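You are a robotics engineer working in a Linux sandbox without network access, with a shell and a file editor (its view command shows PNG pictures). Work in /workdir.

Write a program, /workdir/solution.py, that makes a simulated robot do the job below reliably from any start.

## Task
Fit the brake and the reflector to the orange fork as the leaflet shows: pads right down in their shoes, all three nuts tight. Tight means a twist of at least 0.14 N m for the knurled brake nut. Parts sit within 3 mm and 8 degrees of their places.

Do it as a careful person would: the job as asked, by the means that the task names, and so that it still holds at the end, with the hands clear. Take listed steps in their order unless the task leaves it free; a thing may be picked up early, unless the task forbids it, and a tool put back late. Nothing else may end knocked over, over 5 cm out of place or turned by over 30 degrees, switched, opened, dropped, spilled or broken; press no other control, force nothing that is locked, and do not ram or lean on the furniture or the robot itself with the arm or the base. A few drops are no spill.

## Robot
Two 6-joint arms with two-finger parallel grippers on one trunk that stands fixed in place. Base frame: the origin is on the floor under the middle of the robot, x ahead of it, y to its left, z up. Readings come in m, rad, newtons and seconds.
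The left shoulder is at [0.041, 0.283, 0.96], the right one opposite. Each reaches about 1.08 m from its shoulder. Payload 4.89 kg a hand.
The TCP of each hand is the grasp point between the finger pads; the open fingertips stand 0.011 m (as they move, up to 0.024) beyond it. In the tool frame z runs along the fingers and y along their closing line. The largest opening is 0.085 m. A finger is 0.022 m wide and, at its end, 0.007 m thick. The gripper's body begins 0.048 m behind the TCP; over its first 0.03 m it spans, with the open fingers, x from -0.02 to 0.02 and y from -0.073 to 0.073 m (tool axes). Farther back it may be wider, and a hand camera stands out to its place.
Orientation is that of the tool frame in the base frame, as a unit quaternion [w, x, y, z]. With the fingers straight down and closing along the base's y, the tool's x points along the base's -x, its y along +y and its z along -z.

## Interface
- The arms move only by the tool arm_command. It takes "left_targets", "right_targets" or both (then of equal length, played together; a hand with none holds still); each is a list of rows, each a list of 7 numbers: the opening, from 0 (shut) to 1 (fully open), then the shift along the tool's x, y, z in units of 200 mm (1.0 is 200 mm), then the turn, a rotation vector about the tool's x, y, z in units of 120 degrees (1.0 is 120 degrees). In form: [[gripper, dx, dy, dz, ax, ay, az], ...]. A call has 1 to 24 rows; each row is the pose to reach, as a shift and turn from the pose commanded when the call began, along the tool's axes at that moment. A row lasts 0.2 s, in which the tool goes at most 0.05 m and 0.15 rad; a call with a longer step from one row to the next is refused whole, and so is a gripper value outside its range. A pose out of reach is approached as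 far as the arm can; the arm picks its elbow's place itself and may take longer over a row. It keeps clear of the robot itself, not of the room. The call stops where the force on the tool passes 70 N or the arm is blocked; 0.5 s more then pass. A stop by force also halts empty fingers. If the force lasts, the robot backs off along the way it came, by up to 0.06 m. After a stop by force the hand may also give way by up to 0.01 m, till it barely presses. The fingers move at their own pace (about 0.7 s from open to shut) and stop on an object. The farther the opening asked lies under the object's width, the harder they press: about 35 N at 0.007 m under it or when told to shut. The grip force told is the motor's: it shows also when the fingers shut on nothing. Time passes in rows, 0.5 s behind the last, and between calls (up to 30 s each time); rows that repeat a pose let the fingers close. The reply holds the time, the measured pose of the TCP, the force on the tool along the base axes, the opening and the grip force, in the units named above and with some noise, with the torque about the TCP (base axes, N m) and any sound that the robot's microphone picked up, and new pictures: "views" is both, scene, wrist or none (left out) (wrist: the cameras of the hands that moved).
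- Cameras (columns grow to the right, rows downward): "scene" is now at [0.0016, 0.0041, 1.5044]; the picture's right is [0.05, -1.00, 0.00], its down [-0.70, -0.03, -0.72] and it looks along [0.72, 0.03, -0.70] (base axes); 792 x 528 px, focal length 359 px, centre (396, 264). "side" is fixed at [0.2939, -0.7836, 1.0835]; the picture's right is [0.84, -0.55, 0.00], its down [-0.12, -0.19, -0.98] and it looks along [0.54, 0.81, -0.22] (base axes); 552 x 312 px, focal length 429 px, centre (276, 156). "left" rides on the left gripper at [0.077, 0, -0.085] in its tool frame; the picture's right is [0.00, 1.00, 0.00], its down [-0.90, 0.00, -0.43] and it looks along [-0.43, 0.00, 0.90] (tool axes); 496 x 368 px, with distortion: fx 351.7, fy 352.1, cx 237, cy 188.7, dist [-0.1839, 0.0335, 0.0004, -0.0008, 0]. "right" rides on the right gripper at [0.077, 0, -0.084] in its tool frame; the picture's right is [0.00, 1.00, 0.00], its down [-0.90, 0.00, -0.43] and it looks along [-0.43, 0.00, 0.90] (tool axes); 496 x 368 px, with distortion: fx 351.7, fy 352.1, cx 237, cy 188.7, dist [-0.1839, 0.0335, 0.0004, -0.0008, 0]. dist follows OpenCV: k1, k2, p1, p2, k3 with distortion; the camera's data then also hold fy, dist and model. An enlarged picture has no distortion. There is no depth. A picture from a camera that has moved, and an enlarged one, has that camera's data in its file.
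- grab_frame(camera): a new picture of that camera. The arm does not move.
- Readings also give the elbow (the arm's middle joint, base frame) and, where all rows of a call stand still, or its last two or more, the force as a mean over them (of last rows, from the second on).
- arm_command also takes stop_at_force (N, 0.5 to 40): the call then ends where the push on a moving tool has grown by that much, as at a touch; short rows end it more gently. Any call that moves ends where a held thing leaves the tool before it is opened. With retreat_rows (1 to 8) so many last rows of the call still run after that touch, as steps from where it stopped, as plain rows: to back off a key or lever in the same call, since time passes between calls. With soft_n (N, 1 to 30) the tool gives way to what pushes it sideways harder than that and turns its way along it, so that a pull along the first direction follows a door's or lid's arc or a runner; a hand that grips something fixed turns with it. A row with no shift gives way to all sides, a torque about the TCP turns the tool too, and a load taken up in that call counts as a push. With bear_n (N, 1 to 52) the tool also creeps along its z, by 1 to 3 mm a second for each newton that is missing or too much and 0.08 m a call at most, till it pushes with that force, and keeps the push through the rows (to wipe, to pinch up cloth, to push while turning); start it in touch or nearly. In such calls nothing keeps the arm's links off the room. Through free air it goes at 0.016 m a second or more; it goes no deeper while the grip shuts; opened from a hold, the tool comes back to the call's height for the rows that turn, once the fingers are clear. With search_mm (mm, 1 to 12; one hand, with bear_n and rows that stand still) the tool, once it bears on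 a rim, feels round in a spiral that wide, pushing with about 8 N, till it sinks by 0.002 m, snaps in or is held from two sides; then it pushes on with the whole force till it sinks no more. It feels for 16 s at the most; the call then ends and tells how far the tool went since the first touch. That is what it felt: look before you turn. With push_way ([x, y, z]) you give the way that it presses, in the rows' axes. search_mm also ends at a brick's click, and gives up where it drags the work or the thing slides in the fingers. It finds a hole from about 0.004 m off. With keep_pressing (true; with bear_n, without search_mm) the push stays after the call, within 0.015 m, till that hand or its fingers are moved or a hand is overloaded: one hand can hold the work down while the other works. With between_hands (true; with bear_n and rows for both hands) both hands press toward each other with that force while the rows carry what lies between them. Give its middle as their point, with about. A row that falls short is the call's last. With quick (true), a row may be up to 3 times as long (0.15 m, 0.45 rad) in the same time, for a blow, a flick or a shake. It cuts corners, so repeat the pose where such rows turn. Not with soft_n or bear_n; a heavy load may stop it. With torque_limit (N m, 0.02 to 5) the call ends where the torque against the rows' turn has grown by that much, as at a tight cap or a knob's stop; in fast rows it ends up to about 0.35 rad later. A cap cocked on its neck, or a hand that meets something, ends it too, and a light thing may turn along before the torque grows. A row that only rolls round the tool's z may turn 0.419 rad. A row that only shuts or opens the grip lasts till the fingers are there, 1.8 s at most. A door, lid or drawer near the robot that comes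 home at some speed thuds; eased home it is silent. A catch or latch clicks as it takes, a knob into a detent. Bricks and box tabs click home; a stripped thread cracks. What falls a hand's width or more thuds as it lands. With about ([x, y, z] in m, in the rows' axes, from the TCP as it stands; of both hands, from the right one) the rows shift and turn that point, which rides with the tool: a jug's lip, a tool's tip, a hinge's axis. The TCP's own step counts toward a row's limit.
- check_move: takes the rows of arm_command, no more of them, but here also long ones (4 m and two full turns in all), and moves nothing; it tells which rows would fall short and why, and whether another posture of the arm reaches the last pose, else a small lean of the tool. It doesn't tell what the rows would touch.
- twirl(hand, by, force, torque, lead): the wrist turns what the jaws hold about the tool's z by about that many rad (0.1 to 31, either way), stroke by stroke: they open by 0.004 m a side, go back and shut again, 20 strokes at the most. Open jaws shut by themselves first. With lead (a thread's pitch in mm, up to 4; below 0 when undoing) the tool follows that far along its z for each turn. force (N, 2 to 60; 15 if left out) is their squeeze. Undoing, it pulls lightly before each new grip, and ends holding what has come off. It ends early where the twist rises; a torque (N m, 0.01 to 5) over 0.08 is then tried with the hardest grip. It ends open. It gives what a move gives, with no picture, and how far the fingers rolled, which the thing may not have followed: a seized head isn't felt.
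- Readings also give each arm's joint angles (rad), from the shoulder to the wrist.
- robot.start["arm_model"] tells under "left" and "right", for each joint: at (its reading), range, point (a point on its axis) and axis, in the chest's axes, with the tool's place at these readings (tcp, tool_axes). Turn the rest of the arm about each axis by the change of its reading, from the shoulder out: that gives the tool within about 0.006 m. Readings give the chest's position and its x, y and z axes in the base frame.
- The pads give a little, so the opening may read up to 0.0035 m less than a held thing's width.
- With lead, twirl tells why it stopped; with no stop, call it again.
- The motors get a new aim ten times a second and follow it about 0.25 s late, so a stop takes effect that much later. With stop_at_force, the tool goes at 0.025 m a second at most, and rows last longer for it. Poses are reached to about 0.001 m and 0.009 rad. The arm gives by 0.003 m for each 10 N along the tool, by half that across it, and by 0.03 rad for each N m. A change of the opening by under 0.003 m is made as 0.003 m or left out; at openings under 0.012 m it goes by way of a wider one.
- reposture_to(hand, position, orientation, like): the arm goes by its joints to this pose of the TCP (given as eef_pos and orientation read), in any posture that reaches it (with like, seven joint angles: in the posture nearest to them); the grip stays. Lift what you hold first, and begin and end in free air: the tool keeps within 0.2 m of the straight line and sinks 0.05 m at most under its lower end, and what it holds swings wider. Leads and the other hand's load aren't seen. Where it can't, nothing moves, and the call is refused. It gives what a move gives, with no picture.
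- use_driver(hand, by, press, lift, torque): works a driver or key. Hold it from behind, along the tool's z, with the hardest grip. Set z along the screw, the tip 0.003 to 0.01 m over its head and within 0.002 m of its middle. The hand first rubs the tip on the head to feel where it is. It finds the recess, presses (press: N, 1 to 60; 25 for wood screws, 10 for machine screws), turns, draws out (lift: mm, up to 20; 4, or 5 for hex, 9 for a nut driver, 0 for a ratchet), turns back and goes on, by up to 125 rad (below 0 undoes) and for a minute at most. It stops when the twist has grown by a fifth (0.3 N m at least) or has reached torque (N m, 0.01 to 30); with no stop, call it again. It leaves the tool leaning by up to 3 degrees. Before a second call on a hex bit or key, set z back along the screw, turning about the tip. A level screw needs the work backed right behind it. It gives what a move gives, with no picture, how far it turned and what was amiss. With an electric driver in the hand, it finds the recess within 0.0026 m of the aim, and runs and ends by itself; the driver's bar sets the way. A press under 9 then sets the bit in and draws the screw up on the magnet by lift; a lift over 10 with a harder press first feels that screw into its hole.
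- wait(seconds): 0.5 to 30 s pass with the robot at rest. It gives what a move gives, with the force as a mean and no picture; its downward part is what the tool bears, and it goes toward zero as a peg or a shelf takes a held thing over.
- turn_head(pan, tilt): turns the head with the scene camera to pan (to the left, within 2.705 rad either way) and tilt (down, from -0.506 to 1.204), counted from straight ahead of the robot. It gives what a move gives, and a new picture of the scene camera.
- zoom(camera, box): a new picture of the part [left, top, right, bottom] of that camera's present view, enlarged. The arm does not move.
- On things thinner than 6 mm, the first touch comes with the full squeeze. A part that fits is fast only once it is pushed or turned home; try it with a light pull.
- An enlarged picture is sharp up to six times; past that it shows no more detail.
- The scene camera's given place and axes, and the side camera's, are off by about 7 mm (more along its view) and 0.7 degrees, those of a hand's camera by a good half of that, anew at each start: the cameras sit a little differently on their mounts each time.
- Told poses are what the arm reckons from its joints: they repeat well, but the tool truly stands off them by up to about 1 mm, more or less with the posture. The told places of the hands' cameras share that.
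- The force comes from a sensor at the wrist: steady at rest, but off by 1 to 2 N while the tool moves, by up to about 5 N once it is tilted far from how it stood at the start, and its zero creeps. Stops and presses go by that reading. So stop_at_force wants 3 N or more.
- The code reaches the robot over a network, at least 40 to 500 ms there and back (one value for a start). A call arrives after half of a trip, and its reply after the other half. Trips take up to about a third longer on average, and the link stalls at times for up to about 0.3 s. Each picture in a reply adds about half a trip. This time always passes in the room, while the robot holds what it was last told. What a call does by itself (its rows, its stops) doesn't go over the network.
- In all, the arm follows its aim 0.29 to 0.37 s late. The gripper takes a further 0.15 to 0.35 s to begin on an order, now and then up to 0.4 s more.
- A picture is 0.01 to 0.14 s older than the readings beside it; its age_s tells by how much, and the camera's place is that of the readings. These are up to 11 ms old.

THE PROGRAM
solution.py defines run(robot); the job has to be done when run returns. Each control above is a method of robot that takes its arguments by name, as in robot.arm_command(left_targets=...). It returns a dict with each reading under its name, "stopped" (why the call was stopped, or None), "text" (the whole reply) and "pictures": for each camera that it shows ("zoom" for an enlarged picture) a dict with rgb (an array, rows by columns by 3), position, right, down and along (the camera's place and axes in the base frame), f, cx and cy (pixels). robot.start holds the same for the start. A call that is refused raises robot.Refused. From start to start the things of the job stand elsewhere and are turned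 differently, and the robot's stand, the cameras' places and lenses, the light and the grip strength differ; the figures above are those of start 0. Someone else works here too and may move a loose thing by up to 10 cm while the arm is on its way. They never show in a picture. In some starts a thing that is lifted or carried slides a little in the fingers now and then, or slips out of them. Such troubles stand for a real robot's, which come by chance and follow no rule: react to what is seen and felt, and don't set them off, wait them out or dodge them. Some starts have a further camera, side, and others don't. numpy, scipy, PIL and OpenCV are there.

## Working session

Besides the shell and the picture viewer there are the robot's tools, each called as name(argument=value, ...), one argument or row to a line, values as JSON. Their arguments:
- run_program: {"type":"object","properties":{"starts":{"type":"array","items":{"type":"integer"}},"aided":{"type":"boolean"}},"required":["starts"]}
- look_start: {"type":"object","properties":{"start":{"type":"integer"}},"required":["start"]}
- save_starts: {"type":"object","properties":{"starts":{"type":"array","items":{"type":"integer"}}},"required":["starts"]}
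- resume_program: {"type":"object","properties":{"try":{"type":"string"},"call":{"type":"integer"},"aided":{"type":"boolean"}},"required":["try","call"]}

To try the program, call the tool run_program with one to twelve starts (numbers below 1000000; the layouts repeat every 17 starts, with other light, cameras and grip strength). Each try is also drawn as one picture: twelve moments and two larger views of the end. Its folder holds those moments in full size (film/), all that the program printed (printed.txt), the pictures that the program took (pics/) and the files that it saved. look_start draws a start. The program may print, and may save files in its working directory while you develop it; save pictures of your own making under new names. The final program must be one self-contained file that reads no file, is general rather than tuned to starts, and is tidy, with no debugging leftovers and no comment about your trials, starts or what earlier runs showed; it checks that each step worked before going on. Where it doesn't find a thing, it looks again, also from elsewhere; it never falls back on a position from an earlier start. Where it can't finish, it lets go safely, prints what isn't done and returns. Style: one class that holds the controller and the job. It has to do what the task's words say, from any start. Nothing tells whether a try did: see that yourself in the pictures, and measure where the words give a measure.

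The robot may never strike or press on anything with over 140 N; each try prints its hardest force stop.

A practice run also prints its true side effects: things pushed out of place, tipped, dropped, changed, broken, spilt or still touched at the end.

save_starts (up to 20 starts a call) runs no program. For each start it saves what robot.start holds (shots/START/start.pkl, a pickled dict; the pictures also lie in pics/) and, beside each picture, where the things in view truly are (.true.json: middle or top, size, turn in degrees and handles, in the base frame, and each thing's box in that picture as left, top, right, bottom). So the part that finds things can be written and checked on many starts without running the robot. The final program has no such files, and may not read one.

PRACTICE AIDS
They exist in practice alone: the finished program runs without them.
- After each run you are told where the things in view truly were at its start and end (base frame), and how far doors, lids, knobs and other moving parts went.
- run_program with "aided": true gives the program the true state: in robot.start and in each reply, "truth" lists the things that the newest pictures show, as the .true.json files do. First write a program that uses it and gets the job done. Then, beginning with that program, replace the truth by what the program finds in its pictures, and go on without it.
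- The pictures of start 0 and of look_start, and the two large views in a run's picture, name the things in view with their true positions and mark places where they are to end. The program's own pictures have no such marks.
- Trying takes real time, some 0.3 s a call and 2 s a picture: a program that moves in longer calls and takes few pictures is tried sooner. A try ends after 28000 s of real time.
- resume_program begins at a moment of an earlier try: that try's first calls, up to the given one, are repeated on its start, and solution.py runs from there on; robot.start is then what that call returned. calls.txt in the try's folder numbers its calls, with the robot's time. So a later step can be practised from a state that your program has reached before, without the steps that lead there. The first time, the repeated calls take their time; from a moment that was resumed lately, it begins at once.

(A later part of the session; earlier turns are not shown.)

```bash
cd /workdir && sed -n 1,230p src/e_job.py
```

```text
    # ---- finding the kit

    def lay_out(self):
        """The fixtures of the kit's board, and its parts with the holders in which to seek them first."""
        self.fork = make_thing("fork", STUDS, np.eye(4))
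        rests = [make_thing("rest", rest(), shift(x, -135)) for x in (-345, 235)]
        pockets = [make_thing("pocket", pocket(), shift(x, -175)) for x in (-165, -120)]
        posts = [make_seat(thing, shift(z=42), 8) for thing in rests]
        slots = [make_seat(thing, turn(z=angle), 14, 2) for thing in pockets for angle in (0, np.pi)]
        self.arms = [make_part(name, brake_arm(side), "grey", None,
                               [((30, 20.2 * side, z), 0, 18, abs(z - 4) / 200) for z in (6, -4, 12, -14)]
                               + [((0, 0, 9), (90 + off) * DEG, 23, abs(off) / 300) for off in (0, -15, 15, -30, 30, -40, 40)],
                               [(-4, 0, 16), (4, 0, 16), (70, 0, 16)], stands=posts)
                     for name, side in (("clamp arm", -1), ("cradle arm", 1))]
        self.pads = [make_part("pad", pad(), "red", thing.pose,
                               [((0, 0, z), 90 * DEG, 7.9, 0) for z in (54, 57)] + [((0, -2, z), 0, 12, 0.3) for z in (54, 57)],
                               sight=22 * DEG, stands=slots) for thing in pockets]
        self.washers = [make_part("washer", ring(9, 2), "brass", shift(x, -185, 12), [((0, 0, 1), 0, 18, 0)],
                                  is_round=True) for x in (-65, -17)]
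        self.sleeves = [make_part("sleeve", ring(7, 12), "grey", shift(x, -130, 12), [((0, 0, 9), 0, 14, 0)],
                                  is_round=True) for x in (-65, -17)]
        self.nuts = [make_part("nut", ring(9, 10), "grey", shift(x, -160, 12),
                               [((0, 0, z), 0, 18, (z - 6) / 100) for z in (6, 8, 10)], is_round=True) for x in (50, 100, 150)]
        self.booster = make_part("booster", booster(), "red", shift(-385, 0, 12),
                                 [((29.9 + 51.7 * np.cos(angle), 50 * np.sin(angle), z), angle, 18.5, z / 20)
                                  for z in (3, 5.5) for angle in np.arange(-120, 121, 15) * DEG],
                                 [(x, y, 5) for x in (-5, 3) for y in (-42, 42)])
        self.reflector = make_part("reflector", reflector(), "grey", shift(331, 0, 10),
                                   [((x, 0, 5), 90 * DEG, 52, 0) for x in (42, 50)]
                                   + [((46, y, z), 0, 36, z / 20) for y in (-19, -15, 15, 19) for z in (4, 6)],
                                   [(0, 0, 3), (19, 0, 3)])
        rings = self.washers + self.sleeves + self.nuts
        holders = ([rod(5, 0, 12, *part.pose[:2, 3]) for part in rings]
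                   + [box(x - 3, x + 3, -58, 58, 0, 12) for x in (-363, -323)]
                   + [box(x - 3, x + 3, -26, 26, 0, 10) for x in (345, 381)])
        self.fixtures = [self.fork, make_thing("jig", JIG + holders, np.eye(4)), *rests, *pockets]
        self.parts = [*self.arms, *self.pads, *rings, self.booster, self.reflector]

    def spot_jig(self, views, guesses):
        """The kit's rough pose from the orange fork over its blue plate, or None."""
        plate = np.array([(x, y, 6.0) for x in range(-180, 220, 22) for y in (-60, 0, 60)])
        poses, scores = hunt(views, [("orange", filling(make_shape(LEGS), 90)), ("blue", plate)], guesses,
                             np.array([1, 1, 0, 0, 0, 1]), 20, 1)
        return poses[0] if scores[0] > 0.08 else None

    def survey(self):
        for hand in HANDS:
            self.hand = hand
            self.park()
        guesses = twist([(x, y, BENCH_HEIGHT, 0, 0, angle * DEG) for x in range(550, 1200, 25)
                         for y in range(-450, 451, 30) for angle in range(0, 360, 12)])
        for pan in (0, 0.4, -0.4):
            self.reply = self.robot.turn_head(pan=pan, tilt=0.7)
            self.kit = self.spot_jig([make_view(self.reply["pictures"]["scene"])], guesses)
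            if self.kit is not None:
                break
        else:
            raise RuntimeError("the fork is not in sight")
        views = {}
        for hand, x in (("right", 270), ("left", -320)):
            self.use(hand)
            views[hand] = self.calibrate(np.array([x, -150, 15]))
        self.find_kit()
        for arm, hand, x in zip(self.arms, ("right", "left"), (270, -320)):
            self.spot(arm, views[hand], np.array([x, -150]), 170)

    def calibrate(self, point):
        """Learn how the camera of the hand in use sits on its mount; gives the views used."""
        views = [view for aside in ((-70, -25, 0), (0, 45, 20), (70, -25, 0))
                 for view in self.inspect(point + aside, 140, 1)]
        for distance, half in ((210, 80), (250, 100)):
            views += self.inspect(point, half, 5, distance)
            result = calibrate(views)
            if result is not None:
                self.mount[self.hand] = result[0]
                for view in views:
                    view.camera = view.told @ result[0]
                return views
        raise RuntimeError(f"the {self.hand} camera shows too little to measure by")

    def find_kit(self):
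        """Measure the kit's pose with the camera of the hand in use."""
        for distance in (220, 260, 300):
            views = self.inspect(np.array([40, 0, 60]), 0.5 * distance, 3, distance)
            guesses = self.kit @ twist([(x, y, 0, 0, 0, angle * DEG) for x in range(-120, 121, 15)
                                        for y in range(-120, 121, 15) for angle in range(-30, 31, 6)])
            rough = self.spot_jig(views, guesses)
            if rough is not None:
                self.kit = fit(views, make_shape(STUDS + PLATE), rough, np.array([8, 4, 4, 0, 0, 0.02]),
                               screens=[(make_shape(LEGS, 50), rough)])[0]
                self.kit, score = fit(views, self.fork.shape, self.kit, np.array([1.5, 1.5, 1.5, 0, 0, 0.005]),
                                      screens=self.screens(self.fork))
                if score > 0.4:
                    return
        raise RuntimeError("the fork's studs can't be made out")

    # ---- finding the parts

    def spot(self, part, views, around, span):
        """Seek a part in these views, within `span` of a point of the board; says whether it is there."""
        guesses = []
        side = np.sign(part.sites[0][0][1])
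        for roll, height in ((0, 4), (28, 4), (55, 0)):
            lying = turn(x=side * roll * DEG) @ inv(part.middle)
            lying = shift(z=height - carry(lying, part.cloud)[:, 2].min()) @ lying
            steps = np.arange(-span, span + 1, 16)
            guesses.append(self.kit @ twist([(around[0] + x, around[1] + y, 0, 0, 0, angle * DEG) for x in steps
                                             for y in steps for angle in range(0, 360, 18)]) @ lying)
        poses, _ = hunt(views, [(part.colour, part.filling)], np.vstack(guesses), np.ones(6), 8, 3)
        screens = self.screens(part)
        pose, score = max((fit(views, part.shape, pose, np.array([2, 2, 2, 0.08, 0.04, 0.04]), pose @ part.middle, screens)
                           for pose in poses), key=lambda result: result[1])
        part.pose = inv(self.kit) @ pose if score > 0.42 else None
        return part.pose is not None

    # ---- planning

    def strain(self, hand, tools, rise, sight, weight):
        """What each tool pose costs in reach, lean and the slant of its sight; endless where it won't do."""
        spare = np.minimum(reach(hand, tools), reach(hand, shift(z=rise) @ tools))
        lean = np.arccos(-tools[..., 2, 2].clip(-1, 1))
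        slant = np.arccos(-(tools[..., 2, :3] @ unit([0, 0, 17] - self.eye[hand][:3, 3])).clip(-1, 1))
        cost = 0.15 * lean + 0.03 * np.maximum(0, 25 - spare) + weight * (slant - sight) ** 2
        return np.where((spare > 2) & (lean < 66 * DEG) & (slant < 72 * DEG), cost, np.inf)

    def approach(self, tool):
        """The way off a part: as near straight up as the open fingers allow."""
        return unit(UP - tool[:3, 1] * tool[2, 1])

    def best_end(self, hand, tools, costs, width, cloud):
        """The cost and the number of the cheapest of these tool poses, with its clearance counted in."""
        best = np.inf, None
        for index in np.argsort(costs)[:8]:
            if costs[index] >= best[0]:
                break
            room = np.inf
            for back in (0, 10, 25):
                if room > 0.8:
                    room = min(room, self.clearance(hand, shift(*back * self.approach(tools[index])) @ tools[index],
                                                    width + 6, cloud))
            if room > 0.8:
                best = min(best, (costs[index] + 0.4 * max(0, 2.7 - room), index))
        return best

    def grasps(self, part):
        """The tool's poses in a part's frame that grip it, their widths, and their costs in hold and view."""
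        offsets = np.array([(0, 4), (0, 8), (0, 14), (6, 5), (-6, 5), (4, 7), (-4, 7)])
        swings = np.array([turn(z=flip) @ turn(y=roll * DEG) for flip in (-np.pi / 2, np.pi / 2)
                           for roll in np.arange(70, 291, 7.5)])
        looseness = np.tile(0.12 * np.maximum(0, 8 - np.minimum(offsets[:, 1], 11 - abs(offsets[:, 0]))), len(swings))
        eye, results = self.eye[self.hand], []
        for point, heading, width, cost in part.sites:
            site = shift(*point) @ turn(z=heading)
            tips = np.array([shift(across, 0, depth - finger_tip(width)) for across, depth in offsets])
            tools = (site @ swings[:, None] @ tips).reshape(-1, 4, 4)
            marks = carry(inv(tools), part.marks).reshape(-1, 3)
            rays = carry(inv(eye), marks)
            unseen = (abs(rays[:, :2]) > rays[:, 2:] * [0.75, 0.56]).any(1) | hidden(fingers(width).solids, marks, eye[:3, 3])
            results.append((tools, np.full(len(tools), width), cost + looseness + 0.008 * abs((inv(site) @ part.middle)[1, 3])
                            + 2 * unseen.reshape(len(tools), -1).mean(1) ** 2))
        return (np.concatenate(column) for column in zip(*results))

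    def free_swing(self, hand, axis, tool, width, cloud):
        """The angles between which the hand can swing round an axis from a pose, all in the kit's frame."""
        ends = []
        for limit in (-89 * DEG, 89 * DEG):
            tools = swung(axis, tool, 0, limit, 3 * DEG)
            free = 0
            for count, pose in enumerate(tools):
                if reach(hand, self.kit @ pose) < 4 or self.clearance(hand, pose, width + 6, cloud) < 1.2:
                    break
                free = count
            ends.append(limit * free / (len(tools) - 1))
        return ends

    def plan(self, part, start, seat):
        """The cheapest hand and grasp that take a part from a pose to a seat; its cost is endless where none does."""
        grasps, widths, looseness = self.grasps(part)
        alike = np.array([turn(z=angle * DEG) for angle in np.arange(0, 360 if part.is_round else 1, 7.5)])
        poses = start, seat.base.pose @ seat.pose @ shift(z=seat.drop)
        others, best = self.obstacles(part), Record(cost=np.inf)
        clouds = [np.vstack([others, carry(pose, part.cloud)]) for pose in poses]
        tools = [pose @ alike @ grasps[:, None] for pose in poses]
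        for hand in sorted(HANDS, key=lambda hand: hand != self.hand):
            costs = (self.strain(hand, self.kit @ tools[0], 40, 0, 0.4),
                     self.strain(hand, self.kit @ tools[1], seat.depth + 5, part.sight, 1.2))
            base = looseness + 0.2 * (hand != self.hand)
            bounds = base + costs[0].min(1) + costs[1].min(1)
            if seat.threaded:
                bounds += 2 / (7.5 * DEG * np.isfinite(costs[1]).sum(1).clip(1, 20))
            for g in np.argsort(bounds)[:60 if seat.threaded else 500]:
                if bounds[g] >= best.cost - 0.02:
                    break
                cost, first = self.best_end(hand, tools[0][g], costs[0][g], widths[g], clouds[0])
                more, last = self.best_end(hand, tools[1][g], costs[1][g], widths[g], clouds[1])
                cost, low, high = base[g] + cost + more, 0, 0
                if seat.threaded and cost < best.cost:
                    low, high = self.free_swing(hand, poses[1], tools[1][g, last], widths[g], clouds[1])
                    cost += 2 / np.clip(high - low, 0.01, 150 * DEG)
                if cost < best.cost:
                    best = Record(cost=cost, hand=hand, seat=seat, width=widths[g], grasp=alike[first] @ grasps[g],
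                                  spin=turn(z=(low + high) / 2) @ alike[last] @ inv(alike[first]),
                                  swing=min((high - low) / 2, 75 * DEG))
        return best

    def route(self, part, seat):
        """The plan for a part's next move: to its seat, or to a stand where it can be gripped anew."""
        best = self.plan(part, part.pose, seat)
        least = best.cost - 2
        for stand in part.stands if best.cost > 2.5 else ():
            pose = stand.base.pose @ stand.pose
            taken = any(other.pose is not None and norm((other.pose - pose)[:3, 3]) < 8
                        for other in self.parts if other is not part)
            if not taken:
                first = self.plan(part, part.pose, stand)
                total = first.cost + (self.plan(part, pose, seat).cost if first.cost < least else np.inf)
                if total < least:
                    best, least = first, total
        return best

    # ---- measuring

    def lose(self, part, pose):
        """Note that a part is no longer at this pose."""
        part.last_seen, part.pose = (inv(self.kit) @ pose @ part.middle)[:3, 3], None
        if part is self.load:
            self.load = None
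        raise RuntimeError(f"the {part.name} is not where it should be")
```

```bash
cd /workdir && sed -n 230,430p src/e_job.py; cat dev/harness.py dev/y4.py dev/plancheck.py dev/off.py
```

```text
    def measure_part(self, part, views, guess, place, height, tilt):
        """The pose in the kit's frame of a part near a guess, and how well it shows there."""
        guess = self.kit @ guess
        slack = np.array([place, place, height, tilt, tilt, 0 if part.is_round else 0.04])
        pose, score = fit(views, part.shape, guess, slack, shift(*(guess @ part.middle)[:3, 3]), self.screens(part))
        return inv(self.kit) @ pose, score

    def measure_load(self):
        """See how the part lies in the fingers; says whether it could be made out."""
        part, tool = self.load, self.tool(self.hand)
        guess, pinch, screens = tool @ self.grip, tool @ shift(z=finger_tip(self.width) - 7), self.screens()
        view, best = self.look((guess @ part.middle)[:3, 3], part.size + 12), 0
        for slip, swing, least in ((0.8, 0.02, 0.4), (2.5, 0.08, 0.5), (5, 0.2, 0.5)):
            if best < 0.7:
                slack = np.array([slip, 0.5, slip, 0.01, swing, swing / 3])
                pose, score = fit([view], part.shape, guess, slack, pinch, screens)
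                if score > max(least, best + 0.04):
                    self.grip, best = inv(tool) @ pose, score
        return best > 0

    def measure_base(self, base, views, point):
        """See where the fork, a stand or a fitted part is near a point."""
        is_part = any(base is part for part in self.parts)
        pose, score = fit(views, base.shape, self.kit @ base.pose,
                          np.array([1.5, 1.5, 1.5, 0, 0, 0.04 if is_part else 0.001]), shift(*point), self.screens(base))
        if score < 0.35:
            raise RuntimeError(f"the {base.name} can't be made out")
        if is_part:
            base.pose = inv(self.kit) @ pose
        else:
            self.kit = pose @ inv(base.pose)

    def place_of(self, seat, height=0.0):
        return self.kit @ seat.base.pose @ seat.pose @ shift(z=height)

    def height_over(self, seat):
        return (self.tool(self.hand) @ self.grip - self.place_of(seat))[2, 3]

    def check_seat(self, part, seat):
        """Look whether a part that was just let go sits right down on its seat."""
        point = (self.place_of(seat) @ part.middle)[:3, 3]
        self.opening[self.hand] = 70
        views = self.look_twice(self.aim[self.hand], point, part.size + 22)
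        part.pose = seat.base.pose @ seat.pose
        self.measure_base(seat.base, views, point)
        target, least = seat.base.pose @ seat.pose, 0.42
        part.pose = None
        for height in np.arange(0, seat.depth + 1, 4):
            pose, score = self.measure_part(part, views, target @ shift(z=height), 1, 2, 0.02)
            if score > least:
                part.pose, least = pose, score + 0.05
            if least > 0.65:
                break
        if part.pose is None:
            self.lose(part, self.kit @ target)
        if norm((part.pose - target)[:3, 3]) > 2:
            raise RuntimeError(f"the {part.name} is not right down")

    # ---- handling

    def take(self, part, plan):
        """Come to a part, look where it lies now, and grip it."""
        self.use(plan.hand)
        tool = self.kit @ part.pose @ plan.grasp
        way = self.approach(tool)
        self.opening[self.hand] = 70
        self.travel(shift(*45 * way) @ tool)
        view = self.look((self.kit @ part.pose @ part.middle)[:3, 3], part.size + 10)
        pose, score = self.measure_part(part, [view], part.pose, 2, 0.7, 0.01)
        if score < 0.42:
            self.lose(part, self.kit @ part.pose)
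        part.pose, tool = pose, self.kit @ pose @ plan.grasp
        self.set_opening(plan.width + 6)
        self.settle(shift(*20 * way) @ tool, inv(plan.grasp), 0, 0.7)
        if self.move(shift(*-20 * way) @ self.aim[self.hand], 2.5, stop_at_force=5):
            raise RuntimeError(f"the fingers met something beside the {part.name}")
        self.set_opening(max(0, plan.width - 9))
        self.load, self.width = part, plan.width
        self.grip = twist(untwist(inv(self.tool(self.hand)) @ tool) * [1, 0, 1, 0, 1, 0]) @ inv(plan.grasp)

    def line_up(self, plan, aside):
        """Bring the held part right over its seat, by what the camera shows of both."""
        seat, part = plan.seat, self.load
        point = self.place_of(seat, seat.depth - 8)[:3, 3]
        views = self.look_twice(self.place_of(seat, seat.depth + 12) @ plan.spin @ inv(self.grip), point, 30 + part.size / 2)
        if not self.measure_load():
            raise RuntimeError(f"the {part.name} can't be made out in the fingers")
        self.measure_base(seat.base, views, point)
        hover = shift(*aside) @ self.place_of(seat, seat.depth + 3) @ plan.spin @ inv(self.grip)
        self.travel(shift(z=6) @ hover)
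        self.settle(hover, self.grip, part.size / 2, 0.35 + part.size / 500)

    def slide(self, seat, height, step, **options):
        """Move the held part along its seat's axis to this height over it."""
        way = self.place_of(seat)[:3, 2] * (height - self.height_over(seat))
        return self.move(shift(*way) @ self.aim[self.hand], step, **options)

    def bear_down(self, idle, force):
        """Press down in short steps, giving way to the side; says whether the part slid on."""
        caught = self.tool(self.hand)[2, 3]
        for _ in range(12):
            push = self.force() - idle
            if push[2] > force:
                break
            if push[2] < 2 and self.tool(self.hand)[2, 3] < caught - 2.5:
                return True
            step = np.clip(0.15 * (force - push[2]), 0.6, 1.4)
            self.move(shift(*(0.12 * push[:2]).clip(-0.6, 0.6), -step) @ self.aim[self.hand])
        return False

    def insert(self, seat):
        """Lower the held part onto its seat; says whether it got there."""
        idle, goal = self.force(), seat.drop or -3
        for _ in range(6):
            if not self.slide(seat, goal, 0.8, stop_at_force=4):
                break
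            if self.height_over(seat) < seat.drop + 1.5 and not seat.push:
                break
            if not self.bear_down(idle, max(seat.push, 7)):
                break
        if self.height_over(seat) > seat.drop + 3:
            return False
        self.measure_load()
        return self.height_over(seat) < seat.drop + 3

    def screw(self, plan):
        hand, axis, swing = self.hand, self.place_of(plan.seat), plan.swing
        self.follow(swung(axis, shift(z=-1) @ self.aim[hand], 0, -swing))
        tool, nut, self.load = axis @ plan.spin @ plan.grasp, self.load, None
        def tz():
            return self.reply[f"{hand}_torque"][2] + np.cross((self.tool(hand) - axis)[:3, 3] / 1000, self.force())[2]
        hot = 0
        for k in range(int(12 * np.pi / swing)):
            self.play([(self.aim[hand], plan.width + 6)] + [(pose, plan.width + 6) for pose in swung(axis, tool, -swing, swing)[1:]])
            miss=untwist(inv(self.aim[hand])@self.tool(hand))*[1,1,1,57,57,57];t0,f0=tz(),self.force()
            self.take_bearings(0.7)
            stopped = self.play([(self.aim[hand], plan.width - 9)] + [(pose, plan.width - 9) for pose in swung(axis, tool, swing, -swing)[1:]],
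                                torque_limit=0.2 if hot < 2 else 2)
            print(k,f'turns {(k+1.5)*swing/np.pi:.2f} t0 {t0:.2f} t1 {tz():.2f} dF',self.force()-f0,'miss',np.round(miss,1),stopped,self.reply['time_s'],round(time.time()-_S.t0))
            if stopped or hot:
                hot += 1;tru(self)
                for _ in range(2): self.reply=self.robot.wait(seconds=.5);print('   hold',round(tz(),3),self.force())
                self.set_opening(plan.width+6);print('   open',round(tz(),3),self.force())
                self.reply=self.robot.wait(seconds=.5);print('   open',round(tz(),3),self.force())
                if hot==1: save(self)
                if hot > 4: break

    def let_go(self):
        part, self.load = self.load, None
        part.pose = inv(self.kit) @ self.tool(self.hand) @ self.grip
        self.set_opening(self.width + 6)
        self.move(shift(*35 * self.approach(self.aim[self.hand])) @ self.aim[self.hand], 12)

    def carry_to(self, part, plan):
        """Take a part to a seat and hold it there."""
        self.take(part, plan)
        self.move(shift(z=20) @ self.aim[self.hand], 5)
        for aside in ((0, 0), (0, 0), (0.8, 0), (-0.8, 0), (0, 0.8), (0, -0.8)):
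            self.line_up(plan, aside)
            if self.insert(plan.seat):
                return
            self.slide(plan.seat, plan.seat.depth + 8, 5)
        raise RuntimeError(f"the {part.name} won't go into its place")

    def put_on(self, part, seat):
        """Fit a part, by way of a stand where it has to be gripped anew."""
        for _ in range(3):
            if part.pose is None:
                self.search(part)
            plan = self.route(part, seat)
            if plan.cost == np.inf:
                break
            self.carry_to(part, plan)
            self.let_go()
            self.check_seat(part, plan.seat)
            if plan.seat is seat:
                part.fitted = True
                return
        raise RuntimeError(f"no grip takes the {part.name} to its place")

    # ---- the job

    def steps(self):
        """The leaflet's parts in order, each with its seat."""
        def on_studs(parts, z, **more):
            return [(part, make_seat(self.fork, stud @ shift(z=z), 43 - z, **more)) for part, stud in zip(parts, (FAR, NEAR))]

        shoes = [make_seat(arm, shift(30, 23.4 * side, -33) @ turn(z=(side < 0) * np.pi), 49, push=10)
                 for arm, side in zip(self.arms, (-1, 1))]
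        return (on_studs(self.arms, 0) + list(zip(self.pads, shoes)) + on_studs(self.washers, 16, drop=9)
                + on_studs(self.sleeves, 18, drop=2) + [(self.booster, make_seat(self.fork, shift(z=96), 13))]
                + on_studs(self.nuts, 35, threaded=True) + [(self.reflector, make_seat(self.fork, CROWN, 13)),
                (self.nuts[2], make_seat(self.fork, CROWN @ shift(z=3), 10, threaded=True))])


def run(robot):
    BrakeFitter(robot).work()


# ================= dev harness
import pickle,time,os,traceback,inspect as _ins
np.set_printoptions(precision=2,suppress=True,linewidth=170)
_S=Record(n=0,calls=0,job=None,t0=time.time())
def _draw(view,items,screens=(),up=1.):
    im=(255*(view.rgb/255.)**.75).astype('u1')
    for m,T,col in items:
        k=visible(view,m,T,screens);uv=project(view,carry(T,m.points[k]))
        for u,v in uv: cv2.circle(im,(int(u*16),int(v*16)),12,col,-1,cv2.LINE_AA,4)
    return im
_fit=fit
def fit(views,shape,guess,slack,about=None,screens=()):
    T,q=_fit(views,shape,guess,slack,about,screens);_S.n+=1
    f=_ins.currentframe().f_back;who=f.f_code.co_name
    while who.startswith('<') or who=='measure_part': f=f.f_back;who=f.f_code.co_name
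    ab=guess if about is None else about;d=untwist(inv(ab)@T@inv(guess)@ab)*[1,1,1,57.3,57.3,57.3]
    print(f'  fit{_S.n:03d} {who} q={q:.2f}',np.round(d,1))
    if views: cv2.imwrite(f'f{_S.n:03d}_{who}.jpg',_draw(views[0],[(shape,T,(0,255,0))],screens)[...,::-1],[1,88])
    if q<.5 and who!='spot': pickle.dump(([Record(**{**v.__dict__,'edges':None,'image':None}) for v in views],shape,guess,slack,about,screens),open(f'f{_S.n:03d}.pkl','wb'))
    return T,q
class _Robot:
    def __init__(s,r): s._r=r;s.start=r.start;s.Refused=r.Refused
    def __getattr__(s,k):
        def f(**a):
            r=getattr(s._r,k)(**a);_S.calls+=1
            if r.get('stopped'): print(f'  STOP call {_S.calls}:',r['stopped'][:110])
            if 'sound' in r or 'hear' in r.get('text','').lower(): print(f'  SOUND call {_S.calls}:',r.get('sound'))
            return r
        return f
def _trace(name):
    g=getattr(BrakeFitter,name,None)
    if g is None: return
    def f(s,*a,**k):
        t=time.time();r=g(s,*a,**k)
        arg=' '.join(x.name for x in a if hasattr(x,'name'))
        if name in('plan','route'):
            txt='none' if r.cost==np.inf else f'cost {r.cost:.2f} {r.hand} w{r.width} seat {r.seat.base.name} swing {r.swing/DEG:.0f} '
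            if r.cost<np.inf:
                for T in (s.kit@(a[1] if name=='plan' else a[0].pose)@r.grasp,s.kit@r.seat.base.pose@r.seat.pose@r.spin@r.grasp):
                    txt+=f'[lean {np.degrees(np.arccos(-T[2,2].clip(-1,1))):.0f} az {np.degrees(np.arctan2(T[1,2],T[0,2])):.0f} camz {T[2,0]:.1f} spare {reach(r.hand,T):.0f}]'
        else: txt='' if r is None or isinstance(r,list) else str(r)[:60]
        h=s.hand;print(f'{_S.calls} t={s.reply["time_s"]:.0f} {name} {arg}: {txt}'+('' if name in('plan','route') else f' gap {s.gap(h):.1f} F {s.force()}')+(f' h {s.height_over(a[0]):.1f}' if name in('slide','insert') else '')+f' ({time.time()-t:.0f}s)')
        return r
    setattr(BrakeFitter,name,f)
for _n in 'survey calibrate find_kit spot route take line_up slide bear_down insert let_go check_seat put_on screw search true_up recover'.split(): _trace(_n)
_KEEP='aim opening lens eye mount hand kit grip width'.split()
def save(j):
    d={k:getattr(j,k,None) for k in _KEEP};parts=[(p.pose,p.fitted,p.last_seen,p is j.load) for p in j.parts]
    pickle.dump((d,parts,_S.calls,_S.n),open(f'state{_S.calls}.pkl','wb'));print('SAVED',_S.calls)
def begin(robot,state=None):
    r=_Robot(robot)
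    if state is None: return BrakeFitter(r)
    j=BrakeFitter.__new__(BrakeFitter);d,parts,_S.calls,_S.n=pickle.load(open('/workdir/runs/'+state,'rb'));j.__dict__.update(d);j.robot=r;j.reply=robot.start
    j.lay_out();j.load=None
    for p,(p.pose,p.fitted,p.last_seen,held) in zip(j.parts,parts):
        if held: j.load=p
    return j
def show(j,tag=''):
    h=j.hand;print(tag,_S.calls,'tcp',(inv(j.kit)@j.tool(h))[:3,3],'F',j.force(),'T',np.round(j.reply[h+'_torque'],3).tolist(),'gap',round(j.gap(h),1),j.reply[h+'_grasp_force'])
def snap(j,name,point=None,half=None):
    v=j.look(None if point is None else carry(j.kit,np.array([point],float))[0],half);cv2.imwrite(name+'.jpg',_draw(v,[])[...,::-1]);return v
def tru(j):
    r=j.robot.grab_frame(camera=j.hand)
    for t in r['truth']['things'] if isinstance(r['truth'],dict) else r['truth']:
        if 'nut' in t['name'] and t['centre'][2]>.8: print('   truth',t['centre'],t['yaw'],t['tilt'])
def run(robot):
    j=begin(robot,'019_start0/state344.pkl');part,seat=j.steps()[9]
    plan=j.route(part,seat);j.take(part,plan);j.move(shift(z=20)@j.aim[j.hand],5);j.line_up(plan,(0,0))
    j.slide(seat,0,0.8,stop_at_force=4);j.screw(plan);save(j)
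    snap(j,'end',(FAR@shift(z=43))[:3,3],40)
from off import *
class R0:
    def __init__(s,n): s.start=pickle.load(open(f'/workdir/shots/{n}/start.pkl','rb'))
def kit_of(n):
    b=[t for t in truth(n) if t['name']=='brake booster'][0]['centre']
    return shift(1000*b[0],1000*b[1]-344,739)@turn(z=-np.pi/2)
def txt(s,part,r,start):
    if r.cost==np.inf: return 'NONE'
    t=f'{r.cost:.2f} {r.hand[0]} w{r.width} {r.seat.base.name} sw{r.swing/DEG:.0f} '
    for T in (s.kit@start@r.grasp,s.kit@r.seat.base.pose@r.seat.pose@r.spin@r.grasp):
        t+=f'[l{np.degrees(np.arccos(-T[2,2].clip(-1,1))):.0f} az{np.degrees(np.arctan2(T[1,2],T[0,2])):.0f} c{T[2,0]:.1f} sp{reach(r.hand,T):.0f}]'
    g=inv(r.grasp)@shift(*part.sites[0][0]);return t+str(np.round(g[:3,3],0))
def make(n):
    j=BrakeFitter(R0(n));j.kit=kit_of(n);j.hand='left';return j
if __name__=='__main__':
    if len(sys.argv)<2:
        for n in range(17): print(n,kit_of(n)[:3,3])
    for n in map(int,sys.argv[1:]):
        j=make(n);print('START',n,j.kit[:3,3])
        for k,(part,seat) in enumerate(j.steps()):
            if k<2: part.pose=part.stands[1-k].base.pose@part.stands[0].pose@turn(z=-np.pi/2)
            t=time.time();r=j.route(part,seat);print(f'  {part.name:11s}',txt(j,part,r,part.pose),f'{time.time()-t:.0f}s')
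            part.pose=seat.base.pose@seat.pose
            if r.cost<np.inf: j.hand=r.hand
# offline helpers
import sys,os,pickle,json,time; sys.path.insert(0,'/workdir/dev')
import job; from job import *
from mont import mont
np.set_printoptions(precision=2,suppress=True,linewidth=170)
def old(run,hand):
    S=[p for p in pickle.load(open(f'/workdir/runs/{run}/shots.pkl','rb')) if p['hand']==hand and 'dist' not in p]
    x=np.load(f'/workdir/runs/{run}/cal_{hand}.npy')*[1000,1000,1000,1,1,1];out=[]
    for p in S:
        v=make_view(p,twist(x));v.tag=p['tag'];out.append(v)
    return out
def truth(start): return json.load(open(f'/workdir/shots/{start}/pics/000_scene.true.json'))['things']
def draw(view,items,up=1.5,crop=25,screens=()):
    im=cv2.resize((255*(view.rgb/255.)**.75).astype('u1'),None,fx=up,fy=up,interpolation=cv2.INTER_CUBIC);U=[np.zeros((0,2))]
    for n,(m,T) in enumerate(items):
        k=visible(view,m,T,screens);uv=(project(view,carry(T,m.points[k]))+.5)*up-.5;U.append(uv)
        for u,v in uv: cv2.circle(im,(int(u*16),int(v*16)),12,[(0,255,0),(0,255,255),(255,0,255)][n%3],-1,cv2.LINE_AA,4)
    U=np.vstack(U)
    if crop and len(U):
        a=np.maximum(U.min(0)-crop,0).astype(int);b=np.maximum(U.max(0)+crop,1).astype(int);im=im[a[1]:b[1],a[0]:b[0]]
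    return im
def euler(T): return Rotation.from_matrix(T[:3,:3]).as_euler('ZYX',degrees=True)
from PIL import Image
def pic(f,mount=np.eye(4)):
    d=json.load(open(f[:-4]+'.json'));d['rgb']=np.array(Image.open(f).convert('RGB'));return make_view(d,mount)
```

resume_program(
  try="019_start0",
  call=342,
  aided=true,
)

```text
start 0: the program ran to its end; ended at 1051 s after 170 calls; force stops 0; side effects: none; picture: runs/021_start0/film.png
truly, at the start (base frame, m): cradle brake arm middle [0.73, 0.344, 0.743], turned 16.0 degrees; clamp brake arm middle [0.689, -0.214, 0.745], turned -92.0 degrees; brake pad middle [0.71, 0.13, 0.769], turned -90.0 degrees; boss washer middle [0.7, 0.03, 0.752], turned -90.0 degrees; booster sleeve middle [0.755, 0.03, 0.757], turned -90.0 degrees; brake pad middle [0.71, 0.085, 0.769], turned -90.0 degrees; boss washer middle [0.7, -0.018, 0.752], turned -90.0 degrees; booster sleeve middle [0.755, -0.018, 0.757], turned -90.0 degrees; brake booster middle [0.885, 0.309, 0.753], turned -90.0 degrees; white reflector middle [0.885, -0.393, 0.754], turned -90.0 degrees; knurled brake nut middle [0.725, -0.085, 0.756], turned -90.0 degrees; knurled brake nut middle [0.725, -0.135, 0.756], turned -90.0 degrees; knurled brake nut middle [0.726, -0.185, 0.756], turned -83.0 degrees
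truly, at the end (base frame, m): cradle brake arm middle [0.847, -0.082, 0.796], turned -91.0 degrees; clamp brake arm middle [0.927, -0.079, 0.797], turned -86.0 degrees; brake pad middle [0.905, -0.065, 0.803], turned 94.0 degrees; booster sleeve middle [0.927, -0.034, 0.829], turned 38.0 degrees; brake pad middle [0.867, -0.064, 0.803], turned -91.0 degrees; boss washer middle [0.843, -0.035, 0.822], turned -47.0 degrees; booster sleeve middle [0.843, -0.035, 0.829], turned -129.0 degrees; brake booster middle [0.885, -0.075, 0.838], turned -90.0 degrees; white reflector middle [0.885, -0.393, 0.754], turned -90.0 degrees; knurled brake nut middle [0.927, -0.034, 0.845], turned 174.0 degrees; knurled brake nut middle [0.725, -0.135, 0.756], turned -90.0 degrees; knurled brake nut middle [0.725, -0.185, 0.756], turned -83.0 degrees; fork jig middle [0.885, -0.037, 0.793], turned -90.0 degrees; brake board middle [0.81, -0.035, 0.759], turned -90.0 degrees; leaflet middle [1.146, -0.08, 0.863], turned -90.0 degrees
1 -0.23 dF [2.2 0.6 0.7] miss [ 0.3  0.6  0.1 -0.3 -0.  -0.2] False 951.0 1234
51 turns 5.62 t0 -0.06 t1 -0.22 dF [0.3 0.4 0. ] miss [ 0.5  0.6  0.1  0.1 -0.   0. ] False 956.2 1252
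52 turns 5.73 t0 -0.08 t1 -0.22 dF [-1.   0.4 -1.1] miss [-0.2  0.2 -0.  -0.5 -0.1 -0. ] False 962.4 1276
53 turns 5.84 t0 -0.11 t1 -0.22 dF [-0.9 -0.9  3. ] miss [ 0.9 -0.1 -0.6  0.4  0.2  0.2] False 967.8 1294
54 turns 5.95 t0 -0.11 t1 -0.21 dF [-3.1  0.8 -0.1] miss [-0.4  0.1 -0.2 -0.2 -0.1 -0.1] False 973.4 1313
55 turns 6.05 t0 -0.09 t1 -0.15 dF [-2.3  1.4 -1. ] miss [-0.7 -0.   0.1  0.  -0.1 -0.4] False 978.7 1329
56 turns 6.16 t0 -0.09 t1 -0.15 dF [-2.  -0.5  0.2] miss [ 0.1  0.  -0.  -0.2  0.1  0.5] False 984.0 1346
57 turns 6.27 t0 -0.12 t1 -0.12 dF [-0.1  0.1 -1.3] miss [-0.8  0.2  0.4 -0.1 -0.1 -0.1] False 990.0 1365
58 turns 6.37 t0 -0.16 t1 -0.21 dF [-2.3  0.4  1.2] miss [-0.4 -0.5 -0.9  0.2 -0.1 -0.2] False 996.1 1390
  STOP call 480: stopped in row 6 (left hand): the torque grew by the amount asked; the commanded pose is now the measured one
59 turns 6.48 t0 -0.12 t1 -0.27 dF [ 0.2 -0.3 -0.3] miss [ 0.2  0.2  0.3 -0.2  0.   0.1] True 1001.4 1410
   truth [0.927, -0.034, 0.845] -161.0 0
   hold -0.172 [ 2.6 -2.7 -1. ]
   hold -0.114 [ 0.4 -1.5 -0.9]
   open -0.153 [ 1.1 -2.3 -1. ]
   open -0.176 [ 1.3 -2.2 -0.8]
SAVED 485
60 turns 6.59 t0 -0.02 t1 -0.05 dF [1.4 1.  1.1] miss [ 0.4 -0.7 -1.   0.1  0.2 -0.2] False 1012.2 1447
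   truth [0.927, -0.034, 0.845] -161.0 0
   hold -0.132 [ 2.5 -1.2  1.9]
   hold -0.158 [ 2.2 -1.3  1.4]
   open -0.223 [ 1.8 -1.9 -1. ]
   open -0.223 [ 1.8 -1.6 -0.9]
61 turns 6.70 t0 -0.09 t1 -0.20 dF [-2.   1.5 -0.2] miss [-0.   0.4  0.1  0.1  0.  -0.1] False 1022.9 1485
   truth [0.927, -0.034, 0.845] -172.0 0
   hold -0.242 [ 1.7 -1.1 -0.7]
   hold -0.252 [ 1.7 -1.2 -0.7]
   open -0.233 [ 1.8 -1.8 -0.8]
   open -0.232 [ 1.7 -1.6 -0.7]
62 turns 6.80 t0 -0.11 t1 -0.01 dF [-2.5  1.3 -0.9] miss [ 0.2  0.5  0.3 -0.  -0.1 -0.3] False 1033.5 1519
   truth [0.927, -0.034, 0.845] 174.0 0
   hold -0.096 [-2.5 -0.4 -0.8]
   hold -0.147 [-0.1 -1.9 -1.2]
   open -0.166 [ 1.3 -1.9 -1.3]
   open -0.144 [ 1.1 -2.  -1.3]
63 turns 6.91 t0 -0.07 t1 -0.07 dF [-0.1  1.7 -0.4] miss [-0.1  0.4 -0.3  0.1  0.3  0.1] False 1044.2 1552
   truth [0.927, -0.034, 0.845] 174.0 0
   hold -0.116 [ 1.9 -0.4 -1. ]
   hold -0.166 [ 2.7 -1.1 -1.4]
   open -0.157 [ 1.3 -1.1 -1. ]
   open -0.19 [ 1.5 -1.3 -0.8]
513 t=1051 screw :  gap 24.0 F [ 1.5 -1.3 -0.8] (1445s)
SAVED 513
```

```bash
cd /workdir && cut -c1-200 runs/021_start0/printed.txt | head -120; ls runs/021_start0 runs/021_start0/film
```

```text
344 t=646 route nut: cost 3.35 left w18 seat fork swing 19 [lean 40 az -52 camz 0.6 spare 234][lean 40 az -70 camz 0.6 spare 54] (4s)
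  fit088 take q=0.80 [-0.7 -1.4 -0.2 -0.  -0.1  0. ]
350 t=661 take nut:  gap 17.5 F [ 2.4 -1.3  0.6] (19s)
  fit089 measure_load q=0.81 [-0.2 -0.   0.2  0.   0.2  0. ]
  fit090 measure_base q=0.58 [-0.2 -0.3  1.1  0.  -0.   0. ]
358 t=672 line_up :  gap 17.5 F [ 2.4 -1.  -0.6] (10s)
  STOP call 359: stopped in row 10 (left hand): the force on the tool changed by as much as was asked; the commanded pose now l
359 t=675 slide : True gap 17.5 F [ 2.  -1.7 -0.1] h 4.5 (18s)
0 turns 0.16 t0 -0.16 t1 -0.23 dF [ 1.2 -1.   2.5] miss [ 0.6 -0.8 -0.5  0.3  0.   0.2] False 682.0 165
1 turns 0.27 t0 -0.08 t1 -0.24 dF [ 1.2  0.6 -0.3] miss [-0.2  0.9  0.1 -0.2  0.   0.1] False 687.5 189
2 turns 0.37 t0 -0.10 t1 -0.21 dF [-0.6 -0.3  0.6] miss [-0.3  0.1  0.   0.1  0.2 -0.3] False 692.8 214
3 turns 0.48 t0 -0.16 t1 -0.17 dF [-2.7 -0.2  1.8] miss [-0.1 -0.  -0.6 -0.   0.1 -0.2] False 698.0 234
4 turns 0.59 t0 -0.11 t1 -0.16 dF [-0.1  1.9  3.7] miss [-0.2 -0.8 -0.7 -0.  -0.1 -0. ] False 703.1 257
5 turns 0.70 t0 -0.12 t1 -0.19 dF [ 0.4  0.2 -0.1] miss [-0.1 -0.1 -0.4  0.   0.1 -0.1] False 708.6 283
6 turns 0.80 t0 -0.09 t1 -0.23 dF [ 0.7  1.6 -1.3] miss [-0.4  0.  -0.2  0.3  0.1 -0. ] False 714.0 306
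7 turns 0.91 t0 -0.12 t1 -0.20 dF [ 0.1 -0.1 -0.3] miss [-0.3 -0.3 -0.1 -0.1  0.  -0.2] False 719.7 328
8 turns 1.02 t0 -0.14 t1 -0.25 dF [ 0.9 -0.9  1.2] miss [ 0.1  0.3  0.  -0.1  0.1  0. ] False 725.4 350
9 turns 1.12 t0 -0.20 t1 -0.16 dF [-0.5 -1.   1.1] miss [-0.3  0.4 -0.2 -0.   0.1 -0.2] False 730.6 369
10 turns 1.23 t0 -0.19 t1 -0.17 dF [ 0.9 -1.   2.8] miss [-0.2 -0.5 -0.4 -0.1 -0.  -0.1] False 735.7 390
11 turns 1.34 t0 -0.11 t1 -0.23 dF [-0.4  3.3 -3.9] miss [-1.5 -0.2  0.7 -0.1  0.  -0.2] False 741.8 412
12 turns 1.45 t0 -0.10 t1 -0.14 dF [-1.   2.9  1.9] miss [ 0.9 -0.5 -1.   0.1  0.2 -0.2] False 747.1 436
13 turns 1.55 t0 -0.10 t1 -0.17 dF [-1.   0.9  1.1] miss [-0.2  0.8  0.1  0.1 -0.   0.2] False 752.7 460
14 turns 1.66 t0 -0.10 t1 -0.24 dF [0.  0.3 1.5] miss [-0.3  0.1  0.2 -0.4  0.1 -0.1] False 757.8 480
15 turns 1.77 t0 -0.09 t1 -0.18 dF [-4.7  1.7 -1.2] miss [-0.3  0.7  0.3  0.  -0.2 -0. ] False 762.8 500
16 turns 1.87 t0 -0.12 t1 -0.21 dF [-0.7 -0.3  1.5] miss [ 0.1 -1.  -0.1 -0.3  0.1 -0.2] False 768.6 522
17 turns 1.98 t0 -0.08 t1 -0.17 dF [ 1.7  1.2 -0.3] miss [-0.3 -0.2 -0.2  0.3 -0.   0.5] False 774.0 541
18 turns 2.09 t0 -0.15 t1 -0.23 dF [-1.6  0.3  0.7] miss [ 0.2  0.7 -0.2 -0.2  0.1 -0.3] False 778.8 559
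19 turns 2.20 t0 -0.07 t1 -0.20 dF [ 0.2  0.5 -0.6] miss [-0.5 -0.6  0.5  0.  -0.2 -0. ] False 784.2 580
20 turns 2.30 t0 -0.13 t1 -0.21 dF [-0.6  0.5  2.9] miss [ 0.6  0.5 -0.4  0.   0.2  0.1] False 789.1 597
21 turns 2.41 t0 -0.13 t1 -0.17 dF [-0.8  0.4  1.3] miss [-0.2 -0.5  0.  -0.2  0.  -0. ] False 794.8 622
22 turns 2.52 t0 -0.17 t1 -0.19 dF [ 0.6 -0.8  2.2] miss [-0.4 -0.3 -0.3 -0.3 -0.1 -0.1] False 800.0 641
23 turns 2.62 t0 -0.16 t1 -0.18 dF [-0.6  1.5  1.6] miss [-0.2 -0.5 -0.6  0.1 -0.  -0.4] False 805.0 659
24 turns 2.73 t0 -0.08 t1 -0.18 dF [ 0.4 -0.2  1.1] miss [-0.4  0.2 -0.   0.   0.   0.3] False 810.1 677
25 turns 2.84 t0 -0.11 t1 -0.14 dF [ 0.3 -0.6  0.7] miss [-0.1 -0.4 -0.1 -0.1 -0.   0.1] False 815.3 697
26 turns 2.95 t0 -0.22 t1 -0.25 dF [-0.9  1.3  2.4] miss [-0.3 -0.4 -0.4 -0.3 -0.1  0.3] False 820.6 717
27 turns 3.05 t0 -0.15 t1 -0.20 dF [ 0.3 -0.3  1.8] miss [-0.5  0.2  0.1  0.2 -0.   0.1] False 825.9 739
28 turns 3.16 t0 -0.17 t1 -0.21 dF [-2.7  0.7 -0.5] miss [-0.7  0.5 -0.   0.4  0.  -0.1] False 831.2 757
29 turns 3.27 t0 -0.12 t1 -0.14 dF [-1.4 -0.7  1. ] miss [ 0.5  0.  -0.1 -0.2  0.1 -0.2] False 836.3 775
30 turns 3.37 t0 -0.16 t1 -0.22 dF [-4.9  0.5  0.8] miss [ 0.3 -0.1 -0.5 -0.2  0.   0.1] False 841.5 795
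31 turns 3.48 t0 -0.13 t1 -0.16 dF [-2.3 -0.7  2.2] miss [ 0.3  0.3  0.1 -0.1 -0.   0.1] False 847.0 816
32 turns 3.59 t0 -0.07 t1 -0.26 dF [1.3 0.1 2.3] miss [ 0.2 -0.6 -0.3 -0.2  0.1  0.1] False 852.3 835
33 turns 3.70 t0 -0.09 t1 -0.23 dF [1.2 1.1 1.2] miss [ 0.1  0.3 -0.   0.2 -0.  -0. ] False 857.4 853
34 turns 3.80 t0 -0.16 t1 -0.20 dF [0.4 0.1 0.4] miss [ 0.3 -0.1 -0.4  0.3  0.   0.1] False 862.5 870
35 turns 3.91 t0 -0.11 t1 -0.21 dF [0.2 0.  1.8] miss [-0.1  0.3 -0.2 -0.  -0.2  0.1] False 867.6 888
36 turns 4.02 t0 -0.11 t1 -0.25 dF [ 1.2  0.5 -0.8] miss [ 0.1  0.1 -0.4  0.2 -0.   0.1] False 872.7 907
37 turns 4.12 t0 -0.17 t1 -0.21 dF [-0.9 -0.2  1.4] miss [ 0.2  0.2 -0.2  0.1  0.1 -0.2] False 877.8 922
38 turns 4.23 t0 -0.14 t1 -0.16 dF [-5.6  2.8  1.1] miss [-0.6  0.1 -0.6  0.3  0.1 -0.1] False 882.9 937
39 turns 4.34 t0 -0.14 t1 -0.18 dF [-4.4  0.9 -0.7] miss [ 0.1  0.4  0.2 -0.4 -0.1 -0.2] False 889.7 968
40 turns 4.45 t0 -0.09 t1 -0.21 dF [-3.2  0.5 -1.2] miss [-0.2 -0.1  0.5  0.3  0.   0.2] False 895.8 991
41 turns 4.55 t0 -0.11 t1 -0.22 dF [ 2.1 -3.5  1.4] miss [ 0.8 -0.2  0.1  0.2  0.1  0.2] False 901.0 1017
42 turns 4.66 t0 -0.12 t1 -0.22 dF [ 0.8 -0.5 -1.2] miss [-0.2  0.  -0.6 -0.  -0.1 -0.3] False 906.3 1042
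43 turns 4.77 t0 -0.02 t1 -0.22 dF [ 1.8 -0.7  1.5] miss [-0.3 -0.1 -0.5  0.1 -0.1  0.2] False 911.4 1067
44 turns 4.87 t0 -0.08 t1 -0.22 dF [0.2 1.  0. ] miss [ 0.1 -0.5 -0.7  0.2 -0.   0.1] False 916.9 1094
45 turns 4.98 t0 -0.10 t1 -0.19 dF [-3.8  0.9 -3.2] miss [-0.6  0.8  0.5 -0.2 -0.3 -0.3] False 923.1 1126
46 turns 5.09 t0 -0.08 t1 -0.19 dF [ 1.1 -0.4 -0.3] miss [-0.7 -0.6  0.2  0.1  0.1  0.1] False 929.6 1154
47 turns 5.20 t0 -0.03 t1 -0.13 dF [-0.9  0.6  3. ] miss [ 0.5  0.2 -0.9 -0.1  0.1  0. ] False 934.9 1177
48 turns 5.30 t0 -0.07 t1 -0.21 dF [-1.2 -0.6  1.5] miss [ 0.4  0.2 -0.3  0.2  0.2  0.1] False 940.6 1199
49 turns 5.41 t0 -0.09 t1 -0.20 dF [-0.8  3.2  0.8] miss [-0.5 -1.  -0.   0.1  0.  -0.1] False 945.8 1216
50 turns 5.52 t0 -0.11 t1 -0.23 dF [2.2 0.6 0.7] miss [ 0.3  0.6  0.1 -0.3 -0.  -0.2] False 951.0 1234
51 turns 5.62 t0 -0.06 t1 -0.22 dF [0.3 0.4 0. ] miss [ 0.5  0.6  0.1  0.1 -0.   0. ] False 956.2 1252
52 turns 5.73 t0 -0.08 t1 -0.22 dF [-1.   0.4 -1.1] miss [-0.2  0.2 -0.  -0.5 -0.1 -0. ] False 962.4 1276
53 turns 5.84 t0 -0.11 t1 -0.22 dF [-0.9 -0.9  3. ] miss [ 0.9 -0.1 -0.6  0.4  0.2  0.2] False 967.8 1294
54 turns 5.95 t0 -0.11 t1 -0.21 dF [-3.1  0.8 -0.1] miss [-0.4  0.1 -0.2 -0.2 -0.1 -0.1] False 973.4 1313
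55 turns 6.05 t0 -0.09 t1 -0.15 dF [-2.3  1.4 -1. ] miss [-0.7 -0.   0.1  0.  -0.1 -0.4] False 978.7 1329
56 turns 6.16 t0 -0.09 t1 -0.15 dF [-2.  -0.5  0.2] miss [ 0.1  0.  -0.  -0.2  0.1  0.5] False 984.0 1346
57 turns 6.27 t0 -0.12 t1 -0.12 dF [-0.1  0.1 -1.3] miss [-0.8  0.2  0.4 -0.1 -0.1 -0.1] False 990.0 1365
58 turns 6.37 t0 -0.16 t1 -0.21 dF [-2.3  0.4  1.2] miss [-0.4 -0.5 -0.9  0.2 -0.1 -0.2] False 996.1 1390
  STOP call 480: stopped in row 6 (left hand): the torque grew by the amount asked; the commanded pose is now the measured one
59 turns 6.48 t0 -0.12 t1 -0.27 dF [ 0.2 -0.3 -0.3] miss [ 0.2  0.2  0.3 -0.2  0.   0.1] True 1001.4 1410
   truth [0.927, -0.034, 0.845] -161.0 0
   hold -0.172 [ 2.6 -2.7 -1. ]
   hold -0.114 [ 0.4 -1.5 -0.9]
   open -0.153 [ 1.1 -2.3 -1. ]
   open -0.176 [ 1.3 -2.2 -0.8]
SAVED 485
60 turns 6.59 t0 -0.02 t1 -0.05 dF [1.4 1.  1.1] miss [ 0.4 -0.7 -1.   0.1  0.2 -0.2] False 1012.2 1447
   truth [0.927, -0.034, 0.845] -161.0 0
   hold -0.132 [ 2.5 -1.2  1.9]
   hold -0.158 [ 2.2 -1.3  1.4]
   open -0.223 [ 1.8 -1.9 -1. ]
   open -0.223 [ 1.8 -1.6 -0.9]
61 turns 6.70 t0 -0.09 t1 -0.20 dF [-2.   1.5 -0.2] miss [-0.   0.4  0.1  0.1  0.  -0.1] False 1022.9 1485
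   truth [0.927, -0.034, 0.845] -172.0 0
   hold -0.242 [ 1.7 -1.1 -0.7]
   hold -0.252 [ 1.7 -1.2 -0.7]
   open -0.233 [ 1.8 -1.8 -0.8]
   open -0.232 [ 1.7 -1.6 -0.7]
62 turns 6.80 t0 -0.11 t1 -0.01 dF [-2.5  1.3 -0.9] miss [ 0.2  0.5  0.3 -0.  -0.1 -0.3] False 1033.5 1519
   truth [0.927, -0.034, 0.845] 174.0 0
   hold -0.096 [-2.5 -0.4 -0.8]
   hold -0.147 [-0.1 -1.9 -1.2]
   open -0.166 [ 1.3 -1.9 -1.3]
   open -0.144 [ 1.1 -2.  -1.3]
63 turns 6.91 t0 -0.07 t1 -0.07 dF [-0.1  1.7 -0.4] miss [-0.1  0.4 -0.3  0.1  0.3  0.1] False 1044.2 1552
   truth [0.927, -0.034, 0.845] 174.0 0
   hold -0.116 [ 1.9 -0.4 -1. ]
   hold -0.166 [ 2.7 -1.1 -1.4]
   open -0.157 [ 1.3 -1.1 -1. ]
   open -0.19 [ 1.5 -1.3 -0.8]
513 t=1051 screw :  gap 24.0 F [ 1.5 -1.3 -0.8] (1445s)
SAVED 513
runs/021_start0:
calls.txt
end.jpg
f088_take.jpg
f089_measure_load.jpg
f090_measure_base.jpg
film
film.png
pics
printed.txt
solution.py
state485.pkl
state513.pkl

runs/021_start0/film:
00_599s.png
01_632s.png
02_666s.png
03_703s.png
04_742s.png
05_781s.png
06_823s.png
07_868s.png
08_914s.png
09_962s.png
10_1014s.png
11_1051s.png
```

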